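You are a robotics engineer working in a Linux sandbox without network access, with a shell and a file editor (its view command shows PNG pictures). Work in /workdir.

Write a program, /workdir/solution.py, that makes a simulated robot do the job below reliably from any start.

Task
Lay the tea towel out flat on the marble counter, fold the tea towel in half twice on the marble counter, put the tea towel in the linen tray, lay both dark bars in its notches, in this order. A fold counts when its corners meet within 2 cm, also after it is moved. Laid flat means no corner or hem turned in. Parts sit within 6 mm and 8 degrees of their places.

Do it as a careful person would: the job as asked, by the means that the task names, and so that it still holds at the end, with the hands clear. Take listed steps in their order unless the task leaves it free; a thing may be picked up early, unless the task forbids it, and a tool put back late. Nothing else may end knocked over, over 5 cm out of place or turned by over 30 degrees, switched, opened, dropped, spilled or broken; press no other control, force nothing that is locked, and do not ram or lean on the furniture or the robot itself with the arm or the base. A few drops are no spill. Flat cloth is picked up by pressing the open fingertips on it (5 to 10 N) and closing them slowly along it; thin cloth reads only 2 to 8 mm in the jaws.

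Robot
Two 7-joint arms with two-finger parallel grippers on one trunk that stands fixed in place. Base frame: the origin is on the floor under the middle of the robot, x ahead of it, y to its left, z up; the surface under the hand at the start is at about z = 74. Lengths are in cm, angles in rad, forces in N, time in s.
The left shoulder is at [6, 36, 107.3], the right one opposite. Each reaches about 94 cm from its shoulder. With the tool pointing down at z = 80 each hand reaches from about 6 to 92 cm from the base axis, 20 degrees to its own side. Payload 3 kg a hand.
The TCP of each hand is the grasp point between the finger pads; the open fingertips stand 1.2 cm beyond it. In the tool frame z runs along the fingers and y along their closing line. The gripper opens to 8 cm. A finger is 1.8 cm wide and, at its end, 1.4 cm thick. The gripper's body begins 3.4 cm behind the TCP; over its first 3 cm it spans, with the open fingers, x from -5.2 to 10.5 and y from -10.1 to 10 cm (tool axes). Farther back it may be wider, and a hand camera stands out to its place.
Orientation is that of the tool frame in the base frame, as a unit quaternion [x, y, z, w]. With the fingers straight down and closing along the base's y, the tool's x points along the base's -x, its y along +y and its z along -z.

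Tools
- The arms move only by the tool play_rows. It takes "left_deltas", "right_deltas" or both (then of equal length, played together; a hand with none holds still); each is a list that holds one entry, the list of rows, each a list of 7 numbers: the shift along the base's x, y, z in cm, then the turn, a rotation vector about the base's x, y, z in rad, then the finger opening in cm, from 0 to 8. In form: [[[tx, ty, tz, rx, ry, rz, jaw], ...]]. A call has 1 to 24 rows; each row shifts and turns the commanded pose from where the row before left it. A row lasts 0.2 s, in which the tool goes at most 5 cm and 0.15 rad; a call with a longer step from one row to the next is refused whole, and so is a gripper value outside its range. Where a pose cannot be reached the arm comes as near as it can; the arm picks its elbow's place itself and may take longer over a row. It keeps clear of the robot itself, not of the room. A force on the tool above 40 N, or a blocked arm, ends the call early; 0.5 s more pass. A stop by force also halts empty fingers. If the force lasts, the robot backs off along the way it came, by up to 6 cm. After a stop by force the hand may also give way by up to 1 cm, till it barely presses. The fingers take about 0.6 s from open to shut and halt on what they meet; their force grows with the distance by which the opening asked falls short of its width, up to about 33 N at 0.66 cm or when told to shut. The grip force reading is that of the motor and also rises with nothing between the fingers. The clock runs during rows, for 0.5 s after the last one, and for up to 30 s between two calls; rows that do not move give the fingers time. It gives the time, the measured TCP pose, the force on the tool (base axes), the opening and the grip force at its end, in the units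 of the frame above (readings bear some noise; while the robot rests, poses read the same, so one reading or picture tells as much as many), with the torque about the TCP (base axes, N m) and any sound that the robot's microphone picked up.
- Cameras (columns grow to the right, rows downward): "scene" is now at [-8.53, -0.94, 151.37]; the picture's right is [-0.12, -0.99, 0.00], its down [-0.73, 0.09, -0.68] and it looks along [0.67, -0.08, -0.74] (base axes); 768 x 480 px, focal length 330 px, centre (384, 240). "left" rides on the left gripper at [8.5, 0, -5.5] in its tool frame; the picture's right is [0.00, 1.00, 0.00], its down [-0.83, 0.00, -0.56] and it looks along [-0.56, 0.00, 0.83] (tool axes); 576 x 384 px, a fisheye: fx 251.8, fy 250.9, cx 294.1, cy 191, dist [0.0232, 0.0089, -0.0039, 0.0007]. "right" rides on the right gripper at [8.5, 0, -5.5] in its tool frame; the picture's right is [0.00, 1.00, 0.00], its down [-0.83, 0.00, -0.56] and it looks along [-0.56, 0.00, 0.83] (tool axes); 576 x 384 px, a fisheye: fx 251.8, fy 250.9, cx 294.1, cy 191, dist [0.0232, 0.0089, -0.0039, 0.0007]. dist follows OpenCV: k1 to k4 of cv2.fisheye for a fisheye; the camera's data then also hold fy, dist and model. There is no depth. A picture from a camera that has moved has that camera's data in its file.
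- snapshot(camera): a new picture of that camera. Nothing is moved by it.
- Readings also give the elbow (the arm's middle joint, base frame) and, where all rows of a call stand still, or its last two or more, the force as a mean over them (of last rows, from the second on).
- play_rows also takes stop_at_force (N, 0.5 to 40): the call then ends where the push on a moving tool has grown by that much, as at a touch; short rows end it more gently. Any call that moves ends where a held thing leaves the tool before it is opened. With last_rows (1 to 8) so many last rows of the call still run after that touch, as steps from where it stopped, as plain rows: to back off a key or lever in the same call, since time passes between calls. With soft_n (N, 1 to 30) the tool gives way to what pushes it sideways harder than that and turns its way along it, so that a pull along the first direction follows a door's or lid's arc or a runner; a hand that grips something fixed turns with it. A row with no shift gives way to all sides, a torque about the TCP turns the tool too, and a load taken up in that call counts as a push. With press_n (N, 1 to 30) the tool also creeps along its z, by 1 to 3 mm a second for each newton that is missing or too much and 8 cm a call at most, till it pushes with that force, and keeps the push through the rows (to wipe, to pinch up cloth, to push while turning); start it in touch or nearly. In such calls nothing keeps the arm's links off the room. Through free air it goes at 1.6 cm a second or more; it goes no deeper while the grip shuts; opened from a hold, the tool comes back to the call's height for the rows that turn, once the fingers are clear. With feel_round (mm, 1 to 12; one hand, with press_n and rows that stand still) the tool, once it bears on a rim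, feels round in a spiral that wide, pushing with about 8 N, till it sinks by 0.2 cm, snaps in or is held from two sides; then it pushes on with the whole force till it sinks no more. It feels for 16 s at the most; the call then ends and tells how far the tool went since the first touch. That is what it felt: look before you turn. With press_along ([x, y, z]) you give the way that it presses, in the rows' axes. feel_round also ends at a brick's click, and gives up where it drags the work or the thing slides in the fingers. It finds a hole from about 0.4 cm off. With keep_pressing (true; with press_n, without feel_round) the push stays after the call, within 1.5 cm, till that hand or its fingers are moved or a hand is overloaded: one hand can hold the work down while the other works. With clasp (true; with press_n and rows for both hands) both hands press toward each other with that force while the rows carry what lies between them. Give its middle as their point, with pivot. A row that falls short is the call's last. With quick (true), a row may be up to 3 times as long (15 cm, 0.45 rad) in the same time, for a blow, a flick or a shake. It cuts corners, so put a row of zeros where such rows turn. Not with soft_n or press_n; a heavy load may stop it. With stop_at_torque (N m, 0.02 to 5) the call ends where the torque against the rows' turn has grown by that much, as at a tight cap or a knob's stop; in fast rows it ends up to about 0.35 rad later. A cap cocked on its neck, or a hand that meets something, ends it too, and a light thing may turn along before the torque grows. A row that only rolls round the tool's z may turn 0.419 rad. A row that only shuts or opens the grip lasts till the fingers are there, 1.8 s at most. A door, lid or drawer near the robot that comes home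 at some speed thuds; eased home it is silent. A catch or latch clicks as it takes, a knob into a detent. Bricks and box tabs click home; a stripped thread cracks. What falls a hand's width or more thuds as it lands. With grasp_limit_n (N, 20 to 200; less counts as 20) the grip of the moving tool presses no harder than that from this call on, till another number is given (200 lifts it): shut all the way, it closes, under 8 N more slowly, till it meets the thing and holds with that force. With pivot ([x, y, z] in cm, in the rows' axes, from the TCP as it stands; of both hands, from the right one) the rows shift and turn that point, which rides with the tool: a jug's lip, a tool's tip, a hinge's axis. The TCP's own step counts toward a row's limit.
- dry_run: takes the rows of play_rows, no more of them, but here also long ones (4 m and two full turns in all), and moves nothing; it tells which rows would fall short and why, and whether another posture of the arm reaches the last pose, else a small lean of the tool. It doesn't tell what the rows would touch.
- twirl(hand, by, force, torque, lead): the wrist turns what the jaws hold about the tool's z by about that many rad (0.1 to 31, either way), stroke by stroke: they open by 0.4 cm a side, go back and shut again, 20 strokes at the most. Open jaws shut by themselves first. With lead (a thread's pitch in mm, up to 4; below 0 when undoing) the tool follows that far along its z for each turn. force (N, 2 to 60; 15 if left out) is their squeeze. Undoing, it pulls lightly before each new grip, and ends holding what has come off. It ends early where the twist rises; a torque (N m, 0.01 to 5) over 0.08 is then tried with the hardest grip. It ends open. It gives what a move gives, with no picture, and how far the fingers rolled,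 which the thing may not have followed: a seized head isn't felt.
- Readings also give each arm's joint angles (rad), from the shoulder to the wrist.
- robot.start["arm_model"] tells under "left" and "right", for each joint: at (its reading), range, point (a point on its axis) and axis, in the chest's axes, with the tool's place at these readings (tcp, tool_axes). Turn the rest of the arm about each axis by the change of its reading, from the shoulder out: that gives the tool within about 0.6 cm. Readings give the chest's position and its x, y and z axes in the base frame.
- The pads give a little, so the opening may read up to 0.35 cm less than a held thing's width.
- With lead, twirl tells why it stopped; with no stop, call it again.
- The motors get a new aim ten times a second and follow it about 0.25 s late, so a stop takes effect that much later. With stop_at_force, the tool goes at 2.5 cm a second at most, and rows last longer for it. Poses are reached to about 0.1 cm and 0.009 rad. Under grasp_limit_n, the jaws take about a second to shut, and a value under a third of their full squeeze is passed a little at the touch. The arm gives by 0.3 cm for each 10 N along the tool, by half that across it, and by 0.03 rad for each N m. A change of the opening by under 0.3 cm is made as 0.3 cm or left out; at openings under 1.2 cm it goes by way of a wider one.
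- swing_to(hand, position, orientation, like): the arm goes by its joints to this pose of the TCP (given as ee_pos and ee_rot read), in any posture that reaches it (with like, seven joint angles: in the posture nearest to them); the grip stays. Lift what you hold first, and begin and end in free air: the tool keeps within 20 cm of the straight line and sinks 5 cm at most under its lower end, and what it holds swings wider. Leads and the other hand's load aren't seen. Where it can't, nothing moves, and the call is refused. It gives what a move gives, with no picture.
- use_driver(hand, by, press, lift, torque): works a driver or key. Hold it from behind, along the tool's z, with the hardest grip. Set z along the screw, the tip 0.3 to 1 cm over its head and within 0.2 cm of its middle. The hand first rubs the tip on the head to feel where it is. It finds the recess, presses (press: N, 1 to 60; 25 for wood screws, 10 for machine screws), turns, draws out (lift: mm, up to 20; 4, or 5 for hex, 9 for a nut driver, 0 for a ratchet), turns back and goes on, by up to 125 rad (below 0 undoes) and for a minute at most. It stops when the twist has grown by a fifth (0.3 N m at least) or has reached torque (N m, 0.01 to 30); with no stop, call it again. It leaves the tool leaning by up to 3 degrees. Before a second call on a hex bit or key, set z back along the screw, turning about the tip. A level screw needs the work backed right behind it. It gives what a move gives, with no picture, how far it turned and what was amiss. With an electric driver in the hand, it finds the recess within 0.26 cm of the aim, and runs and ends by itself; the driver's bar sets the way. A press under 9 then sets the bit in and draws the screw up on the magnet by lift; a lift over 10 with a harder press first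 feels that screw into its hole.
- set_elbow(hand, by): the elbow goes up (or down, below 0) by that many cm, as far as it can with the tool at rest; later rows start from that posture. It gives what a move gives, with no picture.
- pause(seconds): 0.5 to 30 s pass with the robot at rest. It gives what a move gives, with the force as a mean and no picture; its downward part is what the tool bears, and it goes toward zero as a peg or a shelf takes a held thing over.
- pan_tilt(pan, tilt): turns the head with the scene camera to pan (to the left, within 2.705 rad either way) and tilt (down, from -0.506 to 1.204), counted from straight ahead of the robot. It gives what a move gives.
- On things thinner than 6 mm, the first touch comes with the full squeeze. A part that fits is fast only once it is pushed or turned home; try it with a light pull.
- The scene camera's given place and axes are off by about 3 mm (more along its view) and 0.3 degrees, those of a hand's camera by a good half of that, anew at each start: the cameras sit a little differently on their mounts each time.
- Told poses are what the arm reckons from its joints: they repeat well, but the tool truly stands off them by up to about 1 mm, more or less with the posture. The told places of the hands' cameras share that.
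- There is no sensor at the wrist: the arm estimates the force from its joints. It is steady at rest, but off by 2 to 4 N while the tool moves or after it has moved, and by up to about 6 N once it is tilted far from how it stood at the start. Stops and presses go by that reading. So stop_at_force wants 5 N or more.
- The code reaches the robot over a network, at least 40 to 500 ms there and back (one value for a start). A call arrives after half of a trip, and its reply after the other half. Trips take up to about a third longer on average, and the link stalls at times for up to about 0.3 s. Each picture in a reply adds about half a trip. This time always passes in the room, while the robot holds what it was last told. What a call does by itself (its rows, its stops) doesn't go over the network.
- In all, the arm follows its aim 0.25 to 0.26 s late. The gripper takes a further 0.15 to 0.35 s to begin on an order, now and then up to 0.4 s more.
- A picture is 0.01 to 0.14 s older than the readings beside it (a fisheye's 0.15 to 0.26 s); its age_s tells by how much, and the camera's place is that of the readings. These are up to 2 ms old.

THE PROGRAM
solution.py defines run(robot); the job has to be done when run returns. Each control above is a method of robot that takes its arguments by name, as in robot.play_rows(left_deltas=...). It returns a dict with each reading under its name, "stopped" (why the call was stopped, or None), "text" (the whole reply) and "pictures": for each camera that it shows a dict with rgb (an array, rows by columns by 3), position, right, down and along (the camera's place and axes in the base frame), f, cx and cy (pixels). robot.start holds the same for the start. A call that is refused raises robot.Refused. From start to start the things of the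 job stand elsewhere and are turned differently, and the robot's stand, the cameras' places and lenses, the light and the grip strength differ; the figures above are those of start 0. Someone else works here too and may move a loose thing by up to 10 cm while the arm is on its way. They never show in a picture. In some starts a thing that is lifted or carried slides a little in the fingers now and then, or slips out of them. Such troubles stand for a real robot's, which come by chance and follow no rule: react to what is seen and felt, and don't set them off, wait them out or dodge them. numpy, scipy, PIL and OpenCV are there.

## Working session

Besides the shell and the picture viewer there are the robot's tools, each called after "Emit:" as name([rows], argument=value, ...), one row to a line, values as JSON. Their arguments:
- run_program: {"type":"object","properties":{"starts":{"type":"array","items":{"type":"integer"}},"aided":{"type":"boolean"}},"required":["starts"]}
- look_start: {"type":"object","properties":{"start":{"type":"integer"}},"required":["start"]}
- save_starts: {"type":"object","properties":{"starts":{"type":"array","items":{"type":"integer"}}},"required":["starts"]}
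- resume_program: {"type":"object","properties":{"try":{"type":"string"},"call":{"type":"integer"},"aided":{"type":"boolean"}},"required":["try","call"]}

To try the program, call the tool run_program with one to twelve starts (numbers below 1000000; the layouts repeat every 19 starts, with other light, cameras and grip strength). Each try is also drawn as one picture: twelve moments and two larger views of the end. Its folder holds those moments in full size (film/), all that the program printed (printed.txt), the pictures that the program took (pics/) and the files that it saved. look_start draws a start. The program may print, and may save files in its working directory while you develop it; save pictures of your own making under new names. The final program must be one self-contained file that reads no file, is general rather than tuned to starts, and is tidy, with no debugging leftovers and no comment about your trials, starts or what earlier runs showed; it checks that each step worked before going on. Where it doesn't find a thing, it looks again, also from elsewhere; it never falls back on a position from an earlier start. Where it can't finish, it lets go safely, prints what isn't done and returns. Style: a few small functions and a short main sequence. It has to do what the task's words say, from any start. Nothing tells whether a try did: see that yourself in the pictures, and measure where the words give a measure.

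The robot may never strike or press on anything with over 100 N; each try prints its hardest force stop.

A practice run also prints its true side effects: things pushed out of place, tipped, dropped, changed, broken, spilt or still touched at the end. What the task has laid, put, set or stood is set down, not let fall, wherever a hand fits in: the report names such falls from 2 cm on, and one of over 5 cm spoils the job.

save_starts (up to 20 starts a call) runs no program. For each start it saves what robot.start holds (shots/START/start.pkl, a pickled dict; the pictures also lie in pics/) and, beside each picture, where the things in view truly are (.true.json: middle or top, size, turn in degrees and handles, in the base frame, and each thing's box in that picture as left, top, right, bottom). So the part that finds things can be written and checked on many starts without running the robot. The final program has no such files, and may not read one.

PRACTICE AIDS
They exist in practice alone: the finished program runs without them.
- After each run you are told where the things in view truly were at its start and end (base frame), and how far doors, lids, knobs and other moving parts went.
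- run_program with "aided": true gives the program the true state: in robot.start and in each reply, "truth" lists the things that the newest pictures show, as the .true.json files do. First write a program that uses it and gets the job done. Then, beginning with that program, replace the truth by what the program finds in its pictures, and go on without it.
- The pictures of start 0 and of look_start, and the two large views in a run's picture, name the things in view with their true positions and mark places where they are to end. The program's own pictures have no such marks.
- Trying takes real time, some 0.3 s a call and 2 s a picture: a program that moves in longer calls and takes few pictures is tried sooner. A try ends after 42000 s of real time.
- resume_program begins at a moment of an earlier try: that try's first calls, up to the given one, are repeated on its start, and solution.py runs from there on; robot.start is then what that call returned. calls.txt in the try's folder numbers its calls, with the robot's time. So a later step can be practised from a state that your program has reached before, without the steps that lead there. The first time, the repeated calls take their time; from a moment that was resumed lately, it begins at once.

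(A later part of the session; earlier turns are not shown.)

```bash
cd /workdir; ls; ls src dev; wc -l src/*.py; cat dev/build.sh; cat src/p0_head.py src/p1_see.py
```

```text
__pycache__
dev
old
pics
runs
shots
solution.py
src
start0
v
dev:
base.py
build.sh
crop.py
dry.py
e1.py
e10.py
e2.py
e3.py
e4.py
e5.py
e6.py
e7.py
e8.py
e9.py
last.py
pics.py
pinches.py
sheet.py
spy.py
story.py
t2.py
t3.py
t4.py
t_card.py
t_corner.py
t_tray.py
tools.py
var.sh
x1.py
x10.py
x11.py
x12.py
x13.py
x14.py
x2.py
x3.py
x4.py
x5.py
x6.py
x7.py
x8.py
x9.py

src:
p0_head.py
p1_see.py
p2_things.py
p3_move.py
p4_towel.py
p5_fold.py
p6_bars.py
   55 src/p0_head.py
  178 src/p1_see.py
  127 src/p2_things.py
  167 src/p3_move.py
  271 src/p4_towel.py
  159 src/p5_fold.py
   99 src/p6_bars.py
 1056 total
#!/bin/bash
# build.sh [experiment]  -> solution.py ; "final" leaves the wrapper out
cd /workdir
if [ "$1" = final ]; then cat src/p*.py > solution.py; else cat src/p*.py dev/spy.py ${1:+dev/$1.py} > solution.py; fi
python -m py_compile solution.py && wc -l solution.py
"""Spread a tea towel, fold it twice, put it in the linen tray and lay two bars across it.

Lengths are in cm and angles in degrees, in the robot's base frame.
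"""
from collections import namedtuple
from contextlib import suppress
from itertools import permutations, product

import cv2
import numpy as np
from scipy import ndimage
from scipy.optimize import least_squares, minimize
from scipy.spatial.transform import Rotation

TOP = 74.0                      # height of the counter
TOUCH = 75.4                    # TCP height with the fingertips on cloth
LONG, SHORT = 45.0, 35.0        # the towel's sides
STRIPE = 1.765                  # width of its stripes
CLEAR = 0.10                    # the worst misfit of a corner that lies open
INSET = 1.7                     # a corner is pinched this far along its hem
SPAN = 41.2                     # between the hands when they hold a long hem taut
OVERHANG = 4.0                  # of the folded towel's corner, to take it by its faces
TRAY = (28.0, 22.8)             # outer size of the tray
RIM, END_WALL = 78.6, 77.3      # heights of its notched walls and of its end walls
NOTCH, NOTCH_FLOOR = 6.0, 77.3  # how far the notches lie from its middle, and their height
BAR = (24.4, 1.6)               # length and thickness of a bar
GRIP_HEIGHT = 1.7               # of the TCP over a held bar's underside
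TRIES = 5
NEAREST = 38.0                  # the hands rise freely only this far from the trunk
HANDS = ("left", "right")
SHOULDER = {"left": np.array([6, 36, 107.3]), "right": np.array([6, -36, 107.3])}
MID_YAW = {"left": -65, "right": 35}    # the middle of each wrist's turning range
DOWN = Rotation.from_quat([0, 1, 0, 0])


class Trouble(Exception):
    """A step did not work out."""


def unit(v):
    return np.asarray(v, float) / np.linalg.norm(v)


def way(angle):
    return np.array([np.cos(np.radians(angle)), np.sin(np.radians(angle))])


def heading(v):
    return np.degrees(np.arctan2(v[1], v[0]))


def left_of(v):
    return np.array([-v[1], v[0]])


# ---------------------------------------------------------------- seeing

def project(pic, points):
    """Pixel columns and rows of base-frame points."""
    d = points - np.asarray(pic["position"])
    x, y, z = d @ pic["right"], d @ pic["down"], d @ pic["along"]
    r = np.maximum(np.hypot(x, y), 1e-9)
    t = np.arctan2(r, z)
    if "dist" in pic:
        t = t * (1 + sum(k * t ** (2 * i + 2) for i, k in enumerate(pic["dist"])))
    else:
        t = np.tan(np.minimum(t, 1.5))
    return pic["cx"] + pic["f"] * t * x / r, pic["cy"] + pic.get("fy", pic["f"]) * t * y / r


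def marble_white(rgb):
    """The log colour of the marble: the brightest large part of a picture."""
    rgb = cv2.blur(rgb.astype("f"), (5, 5))[:260].reshape(-1, 3)
    rgb = rgb[rgb.max(1) < 250]
    least = rgb.min(1)
    return np.log(np.median(rgb[least > np.percentile(least, 88)], 0) + 2)


def balanced(pic, white):
    """The picture with its log colours against the marble's."""
    return {**pic, "log": (np.log(cv2.GaussianBlur(pic["rgb"].astype("f"), (0, 0), 0.6) + 2) - white).astype("f")}


def colours(pic, points):
    """Brightness, redness and yellowness at a grid of points, and which of them are in view."""
    u, v = project(pic, points)
    r, g, b = np.moveaxis(cv2.remap(pic["log"], u.astype("f"), v.astype("f"), cv2.INTER_LINEAR), -1, 0)
    rows, cols = pic["log"].shape[:2]
    seen = (u > 1) & (u < cols - 2) & (v > 1) & (v < rows - 2)
    if "dist" in pic:
        seen &= (np.hypot(u - pic["cx"], v - pic["cy"]) < 280) & (v < 325)
    return g, r - g, g - b, seen


class Plan:
    """A picture laid out on a level plane, with rows along x and columns along y."""

    def __init__(self, pic, low, high, z=TOP + 0.1, res=5):
        self.low, self.res = np.array(low, float), res
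        self.x, self.y = np.meshgrid(*[np.arange(a, b, 1 / res) for a, b in zip(low, high)], indexing="ij")
        points = np.stack([self.x, self.y, np.full_like(self.x, z)], -1)
        self.light, self.red, self.yellow, self.seen = colours(pic, points)

    def at(self, image, points):
        return ndimage.map_coordinates(image, ((points - self.low) * self.res).T, order=1, mode="nearest")

    def points(self, mask):
        return np.stack([self.x[mask], self.y[mask]], -1)

    def grown(self, mask, width):
        n = int(width * self.res) | 1
        return cv2.dilate(mask.astype("u1"), cv2.getStructuringElement(cv2.MORPH_ELLIPSE, (n, n))) > 0

    def opened(self, mask, width):
        return self.grown(~self.grown(~mask, width), width)

    def closed(self, mask, width):
        return ~self.opened(~mask, width)


def largest(mask):
    labels, count = ndimage.label(mask)
    return labels == 1 + np.argmax(np.bincount(labels.ravel(), minlength=2)[1:]) if count else mask


class Cloth(Plan):
    """A plan of the towel: tone runs from 0 (no cloth) to 1 (red check), mask is its outline."""

    def __init__(self, pic, counter, z=TOP + 0.1):
        super().__init__(pic, (counter.front - 10, counter.left - 110), (counter.front + 50, counter.left + 6), z)
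        beside = (self.x < counter.front + 0.3) | (self.y > counter.left - 0.3)
        checks = self.opened((self.red > 0.55) & (self.yellow < 0.25) & self.seen & ~beside, 0.5)
        near = self.grown(largest(self.grown(checks, 5)), 4.5)
        tint = self.red + 0.8 * self.yellow
        marble = (self.seen & ~near & ~beside & (np.abs(tint) < 0.15) & (self.light > -1.2)).astype("f")
        spread = lambda image: cv2.GaussianBlur(image, (0, 0), 4 * self.res)
        tint = tint - spread(tint * marble) / (spread(marble) + 1e-4)
        self.tone = (np.log1p(np.clip(tint, 0, 1) / 0.1) / np.log1p(10)).astype("f")
        dull = self.light + self.red < np.where(beside, -0.5, -1.0)
        other = ((self.yellow > np.where(beside, 0.14, 0.2)) | dull) & (self.red < 0.7)
        self.tone[~self.seen | ~near | self.opened(other, 0.3)] = 0
        body = self.opened((self.tone > 0.36) & (self.red > self.yellow) & ~beside, 0.5)
        self.mask = ndimage.binary_fill_holes(largest(self.opened(self.closed(body, 2.4), 1.0)))


def check_pattern(p, q, reds, firsts=(1.32, 1.615)):
    """The tone at p along the long hem and q along the short hem from a corner.

    reds tells for both hems whether the first stripe across them is a red one.
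    """
    a, b = [0.5 + (0.5 - red) * np.tanh(2.7 * np.sin(np.pi * (np.maximum(s, 0.5) - first) / STRIPE))
            for s, red, first in zip((p, q), reds, firsts)]
    inside = (1 + np.tanh(p / 0.2)) * (1 + np.tanh(q / 0.2)) / 4
    return inside * np.minimum(0.22 + 0.3 * (a + b) + 0.4 * a * b, 1)


def corner_weight(p, q):
    """How much each spot round a corner counts: most of all the bare marble next to it."""
    edge = np.minimum(p, q)
    weight = (edge > -2) * (np.maximum(p, q) < 5.2) * np.exp(-(p * p + q * q) / 25) * np.where(edge < -0.3, 2, 1)
    return weight / weight.sum()


Corner = namedtuple("Corner", "at long short reds misfit")


def fit_corner(cloth, at, long, short, reds):
    """Refine a corner's place and the directions of its hems against the check pattern."""
    p, q = np.mgrid[-1.9:5.2:0.25, -1.9:5.2:0.25].reshape(2, -1)
    model, weight = check_pattern(p, q, reds), corner_weight(p, q)
    spots = lambda s: s[:2] + np.outer(p, s[2:4]) + np.outer(q, s[4:])

    def residual(s):
        error = cloth.at(cloth.tone, spots(s)) - model
        stretch = [np.hypot(*s[2:4]) - 1, np.hypot(*s[4:]) - 1, 0.15 * s[2:4] @ s[4:]]
        return np.r_[np.sqrt(weight) * (error - np.clip(weight @ error, -0.1, 0.1)), 0.3 * np.array(stretch)]

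    s = least_squares(residual, np.r_[at, long, short], x_scale=[1, 1, .2, .2, .2, .2], max_nfev=25).x
    unseen = weight @ (1 - cloth.at(cloth.seen.astype("f"), spots(s)))
    return Corner(s[:2], unit(s[2:4]), unit(s[4:]), reds, np.linalg.norm(residual(s)) + 0.3 * unseen)


def find_corners(cloth, limit=0.2):
    """The towel's corners that lie open on the marble, the clearest first."""
    offsets = np.moveaxis(np.mgrid[-7:7.01:2 / cloth.res, -7:7.01:2 / cloth.res], 0, -1)
    small = cv2.GaussianBlur(cloth.tone, (0, 0), 1)[::2, ::2]
    blur = lambda image, kernel: cv2.filter2D(image, -1, kernel.astype("f"), borderType=cv2.BORDER_CONSTANT)
    hems = [np.array([way(a), way(a + span)]) for a in range(0, 360, 10) for span in (78, 98)]
    fits = []
    for reds in product((0, 1), repeat=2):
        errors = []
        for hem in hems:
            p, q = np.moveaxis(offsets @ np.linalg.inv(hem), -1, 0)
            model, weight = check_pattern(p, q, reds, (1.47, 1.47)), corner_weight(p, q)
            errors.append(blur(small ** 2, weight) - 2 * blur(small, weight * model) + (weight * model ** 2).sum())
        error, best = np.min(errors, 0), np.argmin(errors, 0)
        dips = np.argwhere((error == ndimage.minimum_filter(error, 5)) & (error < 0.035))
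        for dip in sorted(dips, key=lambda d: error[tuple(d)])[:4]:
            at, (u, v) = cloth.low + dip * 2 / cloth.res, hems[best[tuple(dip)]]
            fits += [fit_corner(cloth, at, u, v, reds), fit_corner(cloth, at, v, u, reds[::-1])]
    corners = []
    for fit in sorted(fits, key=lambda c: c.misfit):
        if fit.misfit < limit and all(np.linalg.norm(fit.at - c.at) > 4 for c in corners):
            corners.append(fit)
    return corners


def outline(cloth, beyond=0.0):
    """The corners of the folded towel, from straight lines along its four sides where they lie past x = beyond."""
    body = cloth.closed(cloth.mask, 6)
    rim = cloth.points(body & cloth.grown(~body, 0.6))
    box, lines = cv2.boxPoints(cv2.minAreaRect(rim.astype("f"))), []
    for a, b in zip(box, np.roll(box, -1, 0)):
        along, across = ((rim - (a + b) / 2) @ v for v in (unit(b - a), left_of(unit(b - a))))
        side = rim[(np.abs(along) < np.linalg.norm(b - a) / 2 - 2) & (np.abs(across) < 3.5) & (rim[:, 0] > beyond)]
        if len(side) < 20:
            raise Trouble("the towel is out of shape")
        u, v, x, y = cv2.fitLine(side.astype("f"), cv2.DIST_L1, 0, 0.01, 0.001).ravel()
        lines.append([-v, u, v * x - u * y])
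    meets = np.cross(lines, np.roll(lines, 1, 0)).astype(float)
    return meets[:, :2] / meets[:, 2:]


def in_order(quad, ahead):
    """A quadrangle's near left, near right, far right and far left corner, as seen looking along ahead."""
    ways = np.array([way(heading(ahead) + turn) for turn in (135, -135, -45, 45)])
    return quad[np.argmax(ways @ np.array([unit(corner - quad.mean(0)) for corner in quad]).T, 1)]


def sides(quad):
    return np.linalg.norm(quad - np.roll(quad, -1, 0), axis=1)
```

```bash
cd /workdir; cat src/p2_things.py src/p3_move.py
```

```text
Counter = namedtuple("Counter", "front left")
Pose = namedtuple("Pose", "at angle")


def commonest(values, within=0.7):
    """The value round which most of the values gather."""
    values = np.asarray(values)
    close = np.abs(values[:, None] - values) < within
    return float(np.median(values[close[close.sum(1).argmax()]]))


def find_counter(pic):
    """The front and left edges of the marble."""
    plan = Plan(pic, (20, -80), (100, 80), TOP, res=4)
    pale = (np.abs(plan.red) < 0.13) & (np.abs(plan.yellow) < 0.1) & (plan.light > -0.85) & plan.seen
    marble = largest(plan.opened(plan.closed(pale, 0.8), 4))
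    if marble.sum() < 1200 * plan.res ** 2:
        return None
    front = commonest(plan.x[marble.argmax(0), 0][marble.any(0)])
    rows = marble.any(1) & (plan.x[:, 0] < front + 30)
    return Counter(front, commonest(plan.y[0, -1 - marble[:, ::-1].argmax(1)][rows]))


def find_card(pics, counter):
    """Points along the foot of the printed card at the back, from the plane in which two views of its print agree."""
    across, up = np.meshgrid(np.arange(-40, 40, 0.7), np.arange(0, 18, 0.7))

    def card(s):
        foot = np.array([s[0], counter.left - 45]) + across[..., None] * way(90 + s[1])
        return np.dstack([foot + (up * np.sin(np.radians(s[2])))[..., None] * way(s[1]),
                          TOP + up * np.cos(np.radians(s[2]))])

    def prints(s):
        views = [colours(pic, card(s)) for pic in pics]
        return [np.clip(-red - yellow - 0.2, 0, 0.4) * views[0][3] * views[1][3] for _, red, yellow, _ in views]

    def discord(s):
        a, b = prints(s)
        return -(a * b).sum() / np.sqrt((a * a).sum() * (b * b).sum() + 1)

    guess = min(product(counter.front + np.arange(28, 56, 1.5), range(-24, 25, 6), (10, 25)), key=discord)
    best = minimize(discord, guess, method="Nelder-Mead", options={"initial_simplex": guess + np.eye(4, 3) * (1, 4, 6)})
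    if best.fun > -0.6:
        return []
    printed = across[np.minimum(*prints(best.x)) > 0.1]
    return card(best.x)[0, (across[0] > printed.min() - 5) & (across[0] < printed.max() + 5), :2]


def ramp(value, zero, one):
    return np.clip((value - zero) / (one - zero), 0, 1)


def like_tray(light, red, yellow):
    return ramp(yellow, 0.03, 0.25) * ramp(red, -0.1, 0.05)


def like_bar(light, red, yellow):
    return ramp(red, 0.04, 0.16) * ramp(red, 0.6, 0.45) * ramp(red - yellow, -0.02, 0.04) * ramp(light + red, -0.15, -0.3)


Box = namedtuple("Box", "size bottom end_top side_top likeness")
TRAY_BOX = Box(TRAY, TOP, END_WALL, RIM, like_tray)


def bar_box(bottom):
    return Box(BAR, bottom, bottom + BAR[1], bottom + BAR[1], like_bar)


def fit_box(pic, box, rough):
    """The exact pose of an oblong thing, from its outline against the background, or None."""
    along, out = np.meshgrid(np.linspace(-0.4, 0.4, 31), np.arange(-0.55, 0.6, 0.1))
    camera = [(pic["position"][:2] - rough.at) @ way(rough.angle + turn) for turn in (0, 90)]
    strips = []
    for axis, sign in product((0, 1), (-1, 1)):
        z = box.bottom if sign * camera[axis] > box.size[axis] / 2 else (box.end_top, box.side_top)[axis]
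        level = [sign * (box.size[axis] / 2 + out), along * box.size[1 - axis]]
        strips.append(np.dstack([level[axis], level[1 - axis], np.full_like(out, z)]))
    spots, inside = np.vstack(strips), np.vstack([0.5 - 0.5 * np.tanh(out / 0.15)] * 4)

    def misfit(s):
        points = spots @ Rotation.from_euler("z", s[2], degrees=True).as_matrix().T + [s[0], s[1], 0]
        return np.abs(box.likeness(*colours(pic, points)[:3]) - inside).mean()

    steps = np.arange(-1.6, 1.7, 0.4)
    guess = min((np.r_[rough.at, rough.angle] + d for d in product(steps, steps, (-2, 0, 2))), key=misfit)
    best = minimize(misfit, guess, method="Nelder-Mead", options={"initial_simplex": guess + np.eye(4, 3) * (.3, .3, 1)})
    return Pose(best.x[:2], best.x[2]) if best.fun < 0.3 else None


def find_boxes(pic, counter, box):
    """The poses of all oblong things of one kind on the right of the counter, the clearest first."""
    plan = Plan(pic, (counter.front - 4, counter.left - 125), (counter.front + 60, counter.left - 35),
                (box.bottom + box.side_top) / 2, res=3)
    alike = (box.likeness(plan.light, plan.red, plan.yellow) * plan.seen * (plan.x > counter.front + 0.2)).astype("f")
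    outside = lambda points, angle: np.maximum(*[np.abs(points @ way(angle + 90 * k)) - box.size[k] / 2 for k in (0, 1)])
    offsets = np.moveaxis(np.mgrid[-20:20.01:1 / plan.res, -20:20.01:1 / plan.res], 0, -1)
    angles, scores = np.arange(-45, 135, 3), []
    for out in (outside(offsets, angle) for angle in angles):
        core, flank = np.abs(out + 0.8) < 0.7, np.abs(out - 1) < 0.4
        scores.append(cv2.filter2D(alike, -1, (core / core.sum() - 0.6 * flank / flank.sum()).astype("f")))
    score, poses = np.max(scores, 0), []
    while score.max() > 0.5:
        i, j = np.unravel_index(score.argmax(), score.shape)
        rough = Pose(np.array([plan.x[i, j], plan.y[i, j]]), angles[np.argmax([s[i, j] for s in scores])])
        off = np.dstack([plan.x, plan.y]) - rough.at
        score[np.minimum(*[outside(off + s * way(rough.angle), rough.angle) for s in (-4, 4)]) < 1] = 0
        poses.append(fit_box(pic, box, rough))
    return [found for found in poses if found]


def notch_line(tray, end):
    """The pose that a bar has in the far (1) or near (-1) pair of notches."""
    return Pose(tray.at + end * NOTCH * way(tray.angle), tray.angle + 90)


def bar_shift(pic, line):
    """How far a bar that lies in a pair of notches is shifted along them, or None if there is none."""
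    out, across = np.meshgrid(np.arange(0, 4, 0.05), np.linspace(-0.4, 0.4, 5))
    ends = []
    for side in (1, -1):
        level = line.at + side * (TRAY[1] / 2 + out[..., None]) * way(line.angle) + across[..., None] * way(line.angle + 90)
        red = colours(pic, np.dstack([level, np.full_like(out, NOTCH_FLOOR + BAR[1])]))[1].mean(0)
        ends.append(out[0, np.argmax(np.r_[red[:-1] < 0.1, True])])
    spare = (BAR[0] - TRAY[1]) / 2
    if sum(ends) < 1.3 * spare:
        return None
    return (ends[0] - ends[1]) / 2 if min(ends) > 0.2 else (max(ends) - spare) * np.sign(ends[0] - ends[1])


# ---------------------------------------------------------------- moving

def pose(at, z, yaw, lean=0.0):
    """A hand's pose: it faces the heading yaw, and its fingers lean away from the robot by lean."""
    return np.array([at[0], at[1], z, yaw, lean], float)


def raised(spot, z):
    return pose(spot, z, *spot[3:])


def wrist_turn(hand, yaw):
    """The heading as it lies within the hand's turning range."""
    return (yaw - MID_YAW[hand] + 180) % 360 - 180 + MID_YAW[hand]


Edge = namedtuple("Edge", "at along inward")


def over(hand, edge, z):
    """The pose over a point of an edge, with the jaws across it."""
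    return pose(edge.at, z, wrist_turn(hand, heading(edge.along)))


def orientation(hand, spot):
    """The tool's orientation for a pose, tipped outward where the arm is too short for it."""
    out = spot[:3] - SHOULDER[hand]
    turn = Rotation.from_euler("zy", [spot[3], -spot[4]], degrees=True) * DOWN
    tips = Rotation.from_rotvec(np.outer(np.arange(0, 1.2, 0.015), unit([out[1], -out[0], 0]))) * turn
    fingers = tips.apply([0, 0, 1])
    wrist = out - 20.7 * fingers
    along = (wrist * fingers).sum(1)
    stretch = np.hypot(along, np.linalg.norm(wrist - along[:, None] * fingers, axis=1) - 8.8)
    return tips[int(np.argmin(np.maximum(stretch, 70)))]


class Arms:
    """Both arms and the cameras."""

    def __init__(self, robot):
        self.robot, self.state = robot, dict(robot.start)
        self.jaw = {hand: self.opening(hand) * (self.opening(hand) > 2) for hand in HANDS}
        self.white = {}

    def at(self, hand):
        return np.array(self.state[hand + "_ee_pos"], float)

    def turn(self, hand):
        return Rotation.from_quat(self.state[hand + "_ee_rot"])

    def here(self, hand, z=None):
        """The upright pose nearest to the hand's, at height z if that is given."""
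        q = (self.turn(hand) * DOWN.inv()).as_quat()
        yaw = wrist_turn(hand, np.degrees(2 * np.arctan2(q[2], q[3])))
        return pose(self.at(hand), z or self.at(hand)[2], yaw)

    def aloft(self, hand, z):
        """The upright pose over the hand, at height z or more."""
        x, y, height, yaw, _ = self.here(hand)
        return pose((max(x, NEAREST), y), max(z, height), yaw)

    def opening(self, hand):
        return min(self.state[hand + "_opening"], 8.0)

    def holds(self, hand):
        return self.jaw[hand] == 0 and self.opening(hand) > 0.08

    def play(self, rows, **options):
        """Play rows for one or both hands and tell whether they were cut short."""
        deltas = {hand + "_deltas": [np.asarray(r, float).tolist()] for hand, r in rows.items()}
        try:
            self.state.update(self.robot.play_rows(**deltas, **options))
        except self.robot.Refused as refusal:
            raise Trouble(f"a move was refused: {refusal}") from refusal
        return bool(self.state["stopped"])

    def leg(self, hand, start, turn, end, count):
        """The rows that take a hand from a pose, held at the given turn, to another."""
        extra = (turn * orientation(hand, start).inv()).as_rotvec()
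        turns = Rotation.concatenate([Rotation.from_rotvec(extra * (1 - s)) * orientation(hand, start + (end - start) * s)
                                      for s in np.linspace(0, 1, count + 1)])
        shift = np.tile((end - start)[:3] / count, (count, 1))
        return np.c_[shift, (turns[1:] * turns[:-1].inv()).as_rotvec(), np.full(count, self.jaw[hand])]

    def rows(self, paths, step):
        """The rows that take the hands through their lists of poses together."""
        rows, starts = {hand: [] for hand in paths}, {hand: (self.here(hand), self.turn(hand)) for hand in paths}
        for ends in zip(*paths.values()):
            count, excess = 1, 2
            while excess > 1:
                legs = {hand: self.leg(hand, *starts[hand], end, count) for hand, end in zip(paths, ends)}
                excess = max(np.linalg.norm(leg[:, :6].reshape(-1, 2, 3) / [[step], [0.145]], axis=2).max()
                             for leg in legs.values())
                count = int(np.ceil(count * excess))
            for hand, end in zip(paths, ends):
                rows[hand] += list(legs[hand])
                starts[hand] = end, orientation(hand, end)
        return rows

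    def move(self, step=4.8, **paths):
        """Move the hands through their lists of poses, by at most step in a row."""
        rows = self.rows(paths, step)
        for first in range(0, max(map(len, rows.values()), default=0), 24):
            if self.play({hand: r[first:first + 24] for hand, r in rows.items()}):
                raise Trouble(self.state["stopped"].split(";")[0])
        for hand, path in paths.items():
            if np.linalg.norm(self.at(hand) - path[-1][:3]) > 1.5:
                raise Trouble(f"the {hand} hand did not get where it was sent")

    def feel(self, force, **paths):
        """Move slowly and tell whether a push of that force ended the move."""
        return self.play(self.rows(paths, 0.5), stop_at_force=force)

    def grip(self, width, *hands):
        self.jaw.update(dict.fromkeys(hands, width))
        self.play(dict.fromkeys(hands, [[0] * 6 + [width]]))

    def press(self, force, **steps):
        """Bear down on what lies under the fingertips, then go on through rows while pressing."""
        return self.play({hand: [[0] * 6 + [self.jaw[hand]]] * 4 + rows for hand, rows in steps.items()}, press_n=force)

    def touch_down(self, **spots):
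        """Bring the fingertips to just over the cloth, or to whatever they meet first."""
        self.move(**{hand: [raised(spot, max(self.at(hand)[2] - 4, 80.5)), raised(spot, 80.5)] for hand, spot in spots.items()})
        self.feel(10, **{hand: [raised(spot, TOUCH + 0.8)] for hand, spot in spots.items()})

    def pinch(self, width, force, **edges):
        """Press the open fingertips on the cloth and close them along it, from wider apart if they catch nothing.

        One finger sweeps an edge inward against the other. Where an edge has no inward, both close alike.
        """
        for extra in (0, 0.9, 1.8):
            self.jaw.update(dict.fromkeys(edges, width + extra))
            widths, step = np.linspace(width + extra, 1.4, round((width + extra - 1.4) / 0.6) + 1, retstep=True)
            self.touch_down(**{hand: over(hand, edge._replace(at=edge.at + (widths[0] / 2 - 2) * edge.inward), TOUCH)
                               for hand, edge in edges.items()})
            self.press(force, **{hand: [[*edge.inward * -step / 2, 0, 0, 0, 0, w] for w in widths[1:]]
                                 for hand, edge in edges.items()})
            self.grip(0, *edges)
            edges = {hand: edge for hand, edge in edges.items() if not self.holds(hand)}
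            if not edges:
                return
        raise Trouble("the pinch caught no cloth")

    def rise(self, *hands, z=88):
        self.move(**{hand: [self.here(hand, max(81.5, self.at(hand)[2])), self.aloft(hand, z)] for hand in hands})

    def release(self, width, *hands):
        self.grip(width, *hands)
        self.rise(*hands)

    def slip_off(self, onward, *hands):
        """Loosen the fingers and draw them onward off the cloth, so that it runs out flat behind them."""
        self.grip(1.4, *hands)
        self.play(dict.fromkeys(hands, [[*onward / 5, 0, 0, 0, 0, 1.4]] * 5))
        self.rise(*hands)

    def rest(self, seconds):
        self.state.update(self.robot.pause(seconds=seconds))

    def look(self, camera):
        pic = self.robot.snapshot(camera=camera)["pictures"][camera]
        if camera not in self.white:
            self.white[camera] = marble_white(pic["rgb"])
        return balanced(pic, self.white[camera])
```

```bash
cd /workdir; cat src/p4_towel.py
```

```text
# ---------------------------------------------------------------- finding the way about

Site = namedtuple("Site", "front left back lane")


def first_sight(arms):
    for tilt in (0.85, 0.7, 1.0, 0.85):
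        counter = find_counter(arms.look("scene"))
        if counter:
            return counter
        arms.robot.pan_tilt(pan=0, tilt=tilt)
    raise Trouble("the marble counter does not show")


def survey(arms):
    """The marble's edges, how far back it is free, and the y of the middle of the towel's place."""
    rough = first_sight(arms)
    arms.move(left=[pose((rough.front + 11, rough.left - 28), 107, 0)],
              right=[pose((rough.front + 11, rough.left - 72), 107, 0)])
    arms.rest(0.5)
    pics = [arms.look(hand) for hand in HANDS]
    fronts = [seen.front for seen in map(find_counter, pics) if seen and abs(seen.front - rough.front - 1.5) < 2.5]
    counter = Counter(max(fronts, default=rough.front + 1.5) + 0.25, rough.left)
    lane, card = np.clip(counter.left - 34, 8, 21), find_card(pics, counter)
    back = min([counter.front + 45] + [x for x, y in card if y > lane - 24])
    return Site(*counter, back, lane)


def parked(site, hand):
    return pose((site.front + 10, site.lane + {"left": 26, "right": -44}[hand]), 104, 0)


def see_cloth(arms, site, hand, z=TOP + 0.1):
    cloth = Cloth(arms.look(hand), site, z)
    if cloth.mask.sum() < 60 * cloth.res ** 2:
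        raise Trouble("the towel does not show")
    return cloth


def view(arms, site, hand, at, height, z=TOP + 0.1):
    """The towel at the level z, as one hand's camera sees it from over a place."""
    arms.jaw[hand] = 1.5
    arms.move(**{hand: [pose((max(at[0], NEAREST), at[1]), height, 0)]})
    return see_cloth(arms, site, hand, z)


def overview(arms, site):
    """The towel as seen from over its place, or else from over the tray."""
    arms.move(right=[parked(site, "right")])
    with suppress(Trouble):
        cloth = view(arms, site, "left", (site.front + 12, site.lane + 2), 107)
        if cloth.points(cloth.mask)[:, 1].mean() > site.lane - 28:
            return cloth
    arms.move(left=[parked(site, "left")])
    return view(arms, site, "right", (site.front + 12, site.lane - 44), 107)


def abreast(y, span, *points):
    """Paths for both hands, facing each other, through points (x, z) or (x, z, lean)."""
    return {hand: [pose((x, y + side * span / 2), z, -90 * side, *lean) for x, z, *lean in points]
            for hand, side in zip(HANDS, (1, -1))}


def put_down(arms, site):
    """Lower what cloth the hands hold on to the counter, and take them clear."""
    paths = {}
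    for hand in HANDS:
        if arms.holds(hand) and (arms.at(hand)[2] > 82 or arms.at(hand)[0] < site.front):
            start = arms.aloft(hand, 88)
            spot = pose((site.front + 14, np.clip(start[1], site.lane - 18, site.lane + 18)), *start[2:])
            paths[hand] = [start, spot, raised(spot, 81)]
    with suppress(Trouble):
        arms.move(step=3, **paths)
    with suppress(Trouble):
        arms.release(4, *HANDS)


# ---------------------------------------------------------------- spreading the towel

def long_edge(corner):
    """The point of the long hem that is pinched to hold a corner."""
    across = left_of(corner.long)
    return Edge(corner.at + INSET * corner.long, corner.long, across * np.sign(across @ corner.short))


def along_hem(corner, toward):
    """The corner with the hem that runs toward a point taken as its long one."""
    if (toward[:2] - corner.at) @ (corner.short - corner.long) > 0:
        return corner._replace(long=corner.short, short=corner.long, reds=corner.reds[::-1])
    return corner


def can_pinch(site, hand, corner):
    spot = over(hand, long_edge(corner), TOUCH)
    return (np.linalg.norm(spot[:2] - SHOULDER[hand][:2]) < 80 and abs(spot[3] - MID_YAW[hand]) < 155
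            and site.front - 1.5 < spot[0] < site.back - 9)


def refit(cloth, corner):
    """The corner as it shows in a closer picture."""
    again = fit_corner(cloth, *corner[:4])
    if again.misfit > 0.2:
        raise Trouble("the towel is no longer where it was")
    return again if again.misfit < CLEAR else corner


def pinch_corners(arms, site, **corners):
    """Hover over the corners, look at them again and pinch them."""
    arms.jaw.update(dict.fromkeys(corners, 6))
    arms.move(**{hand: [over(hand, long_edge(corner), z) for z in (max(arms.at(hand)[2] - 8, 88), 87)]
                 for hand, corner in corners.items()})
    arms.pinch(4.8, 8, **{hand: long_edge(refit(Cloth(arms.look(hand), site), corner)) for hand, corner in corners.items()})


def trail(arms, site):
    """Hang the towel from the left hand and draw it along the counter, so that its lowest corner trails behind."""
    x, end = site.front + 13, min(site.left - 4, site.lane + 28)
    arms.move(left=[pose((x, arms.at("left")[1]), 104, arms.here("left")[3]), pose((x, end - 39), 138, -90),
                    pose((x, end - 54), 136, -90)], right=[parked(site, "right")] * 3)
    arms.rest(1)
    arms.move(step=3, left=[pose((x, end - 50), 132, -90), pose((x, end - 21), 122, -90), pose((x, end), 101, -90)])


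def take_tail(arms, site):
    """Pinch the end of the trailing towel with the right hand, and give the length of cloth between the hands."""
    held = arms.at("left")
    cloth = view(arms, site, "right", (site.front + 11, held[1] - 42), 102)
    points = cloth.points(cloth.opened(cloth.mask, 2))
    depth = points[:, 1] - points[:, 1].min()
    tips = [c for c in find_corners(cloth, CLEAR) if c.at[1] < points[:, 1].min() + 3 and can_pinch(site, "right", c)]
    if tips:
        pinch_corners(arms, site, right=tips[0])
    else:
        arms.pinch(7, 8, right=Edge(points[np.abs(depth - 3) < 1].mean(0) - 3 * way(90), way(0), way(90)))
    return np.linalg.norm((held - arms.at("right"))[:2]) + 0.6 * (held[2] - TOP)


def lay_diagonal(arms, site, span):
    """Lay the towel, held by opposite corners, as a triangle whose free corners point at the robot."""
    y = min(site.lane + 29, site.left - 5) - span / 2
    near, far = max(site.front + 1, NEAREST - 2), min(site.front + 28, site.back - 8)
    arms.rise("right", z=82)
    arms.move(**abreast(y, span, (site.front + 10, 108), (near, 106)))
    arms.rest(0.5)
    arms.move(step=2.5, **abreast(y, span, (near + 1, 103), (near + 13, 98), (far, 81)))
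    arms.release(4, "right")


def hem_mate(arms, site, first):
    """The triangle's free corner that shares a long hem with the first one, which the left hand holds."""
    held = arms.at("left")
    for corner in find_corners(view(arms, site, "right", (site.front + 9, held[1] - 36), 101), CLEAR):
        corner = along_hem(corner, held)
        if (sum(corner.reds + first.reds) % 2 and 24 < held[1] - corner.at[1] < 42
                and unit(held[:2] - corner.at) @ corner.long > 0.8 and can_pinch(site, "right", corner)):
            return corner
    return None


def lay_flat(arms, site):
    """Hang the towel by its long hem and lay it down toward the robot."""
    arms.rise(*HANDS, z=84)
    arms.move(**abreast(site.lane, 35, (site.front + 14, 115)))
    arms.feel(10, **abreast(site.lane, SPAN, (site.front + 14, 115)))
    if arms.at("left")[1] - arms.at("right")[1] < 38:
        raise Trouble("the hands hold no long hem")
    x = np.clip(site.back + 1.5, site.front + 36.5, site.front + 39)
    arms.move(step=3, **abreast(site.lane, SPAN, (x, 113, 10), (x, 110.5, 10)))
    arms.rest(1.5)
    arms.move(step=3.5, **abreast(site.lane, SPAN, (x - 8, 105.5, 10), (x - 33, 79.5), (x - 35, 76.2)))
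    arms.slip_off(4.5 * way(180), *HANDS)


def spread_by_hem(arms, site, hem):
    pinch_corners(arms, site, left=hem[0], right=hem[1])
    lay_flat(arms, site)


def spread_by_corner(arms, site, first):
    """From one corner, get the corner opposite, then the other end of its long hem, and lay the towel down."""
    pinch_corners(arms, site, left=first)
    for _ in range(2):
        trail(arms, site)
        lay_diagonal(arms, site, min(take_tail(arms, site) - 1, 51))
        mate = hem_mate(arms, site, first)
        if mate:
            pinch_corners(arms, site, right=mate)
            return lay_flat(arms, site)
    raise Trouble("the second corner does not show")


def shake_out(arms, site, cloth):
    """Pinch the towel anywhere, let it hang and set it down anew in its place."""
    points = cloth.points(~cloth.grown(~cloth.mask, 7) & (cloth.x > site.front + 3) & (cloth.x < site.front + 30))
    if not len(points):
        raise Trouble("the towel is out of reach")
    at = points[np.random.default_rng().integers(len(points))]
    hand = "left" if at[1] > site.lane - 20 else "right"
    arms.move(**{other: [pose(at, 100, 0) if other == hand else parked(site, other)] for other in HANDS})
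    arms.pinch(6, 8, **{hand: Edge(at, way(0), np.zeros(2))})
    arms.rise(hand, z=122)
    if hand == "left":
        trail(arms, site)
    put_down(arms, site)


def shear(corners):
    """By how much the diagonals differ: above 0 where the far hem lies to the left of the near one."""
    near_left, near_right, far_right, far_left = [corner.at for corner in corners]
    return np.linalg.norm(near_right - far_left) - np.linalg.norm(near_left - far_right)


def between(corners, across, back):
    """The point of the flat towel at fractions of its length from the left and of its depth from the front."""
    a, b, c, d = [corner.at for corner in corners]
    return (1 - back) * (a + across * (b - a)) + back * (d + across * (c - d))


def square_up(arms, site, corners):
    """Smooth the towel square, by stroking its shorter diagonal outward with both hands."""
    backs = (0.09, 0.78) if shear(corners) > 0 else (0.78, 0.09)
    left, right = between(corners, 0.07, backs[0]), between(corners, 0.93, backs[1])
    stroke = unit(left - right) * min(abs(shear(corners)) / 3, 1.5) / 5
    arms.jaw.update(left=0, right=0)
    arms.move(left=[pose(left, 92, 0)], right=[pose(right, 92, 0)])
    arms.touch_down(left=pose(left, TOUCH, 0), right=pose(right, TOUCH, 0))
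    arms.press(5, left=[[*stroke, 0, 0, 0, 0, 0]] * 5, right=[[*-stroke, 0, 0, 0, 0, 0]] * 5)
    arms.rise(*HANDS)


def long_hems(corners):
    """The pairs of corners that a long hem joins, the nearest first, each with its left corner first."""
    hems = [(along_hem(a, b.at), along_hem(b, a.at)) for a, b in permutations(corners, 2)
            if a.at[1] > b.at[1] and 38 < np.linalg.norm(a.at - b.at) < LONG + 1.5 and sum(a.reds + b.reds) % 2]
    hems = [(a, b) for a, b in hems if min(unit(b.at - a.at) @ a.long, unit(a.at - b.at) @ b.long) > 0.85]
    return sorted(hems, key=lambda hem: hem[0].at[0] + hem[1].at[0])


def lies_flat(site, cloth, corners):
    """Whether these are the corners of the towel lying flat in its place, from the near left round to the far left."""
    quad = np.array([corner.at for corner in corners])
    covered = cloth.at(cloth.mask.astype("f"), between(corners, *np.mgrid[0.04:0.97:0.02, 0.1:0.95:0.05].reshape(2, -1, 1)))
    return (covered.mean() > 0.98 and np.abs(sides(quad) - [LONG, SHORT] * 2).max() < 1.5 and abs(shear(corners)) < 8
            and np.abs(quad.mean(0) - (site.front + 19, site.lane)).max() < 6 and abs(quad[0, 0] - quad[1, 0]) < 8)


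def spread(arms, site):
    """Lay the towel out flat and square, and give its corners."""
    done = []
    for _ in range(12):
        cloth = overview(arms, site)
        corners = find_corners(cloth, CLEAR + 0.02)
        hems = long_hems(corners)
        all_four = hems[0] + hems[-1][::-1] if len(hems) > 1 else None
        if all_four and lies_flat(site, cloth, all_four):
            if abs(shear(all_four)) < 1 or done[-3:] == [square_up] * 3:
                return all_four
            step, handle = square_up, all_four
        else:
            ways = [(spread_by_hem, hem) for hem in hems if all(can_pinch(site, *pair) for pair in zip(HANDS, hem))]
            ways += [(spread_by_corner, corner) for corner in corners if can_pinch(site, "left", corner)]
            step, handle = next((pair for pair in ways if done[-2:] != [pair[0]] * 2), (shake_out, cloth))
        done.append(step)
        try:
            step(arms, site, handle)
        except Trouble as trouble:
            print("Spreading the towel again:", trouble)
            put_down(arms, site)
    raise Trouble("the towel is not laid flat")
```

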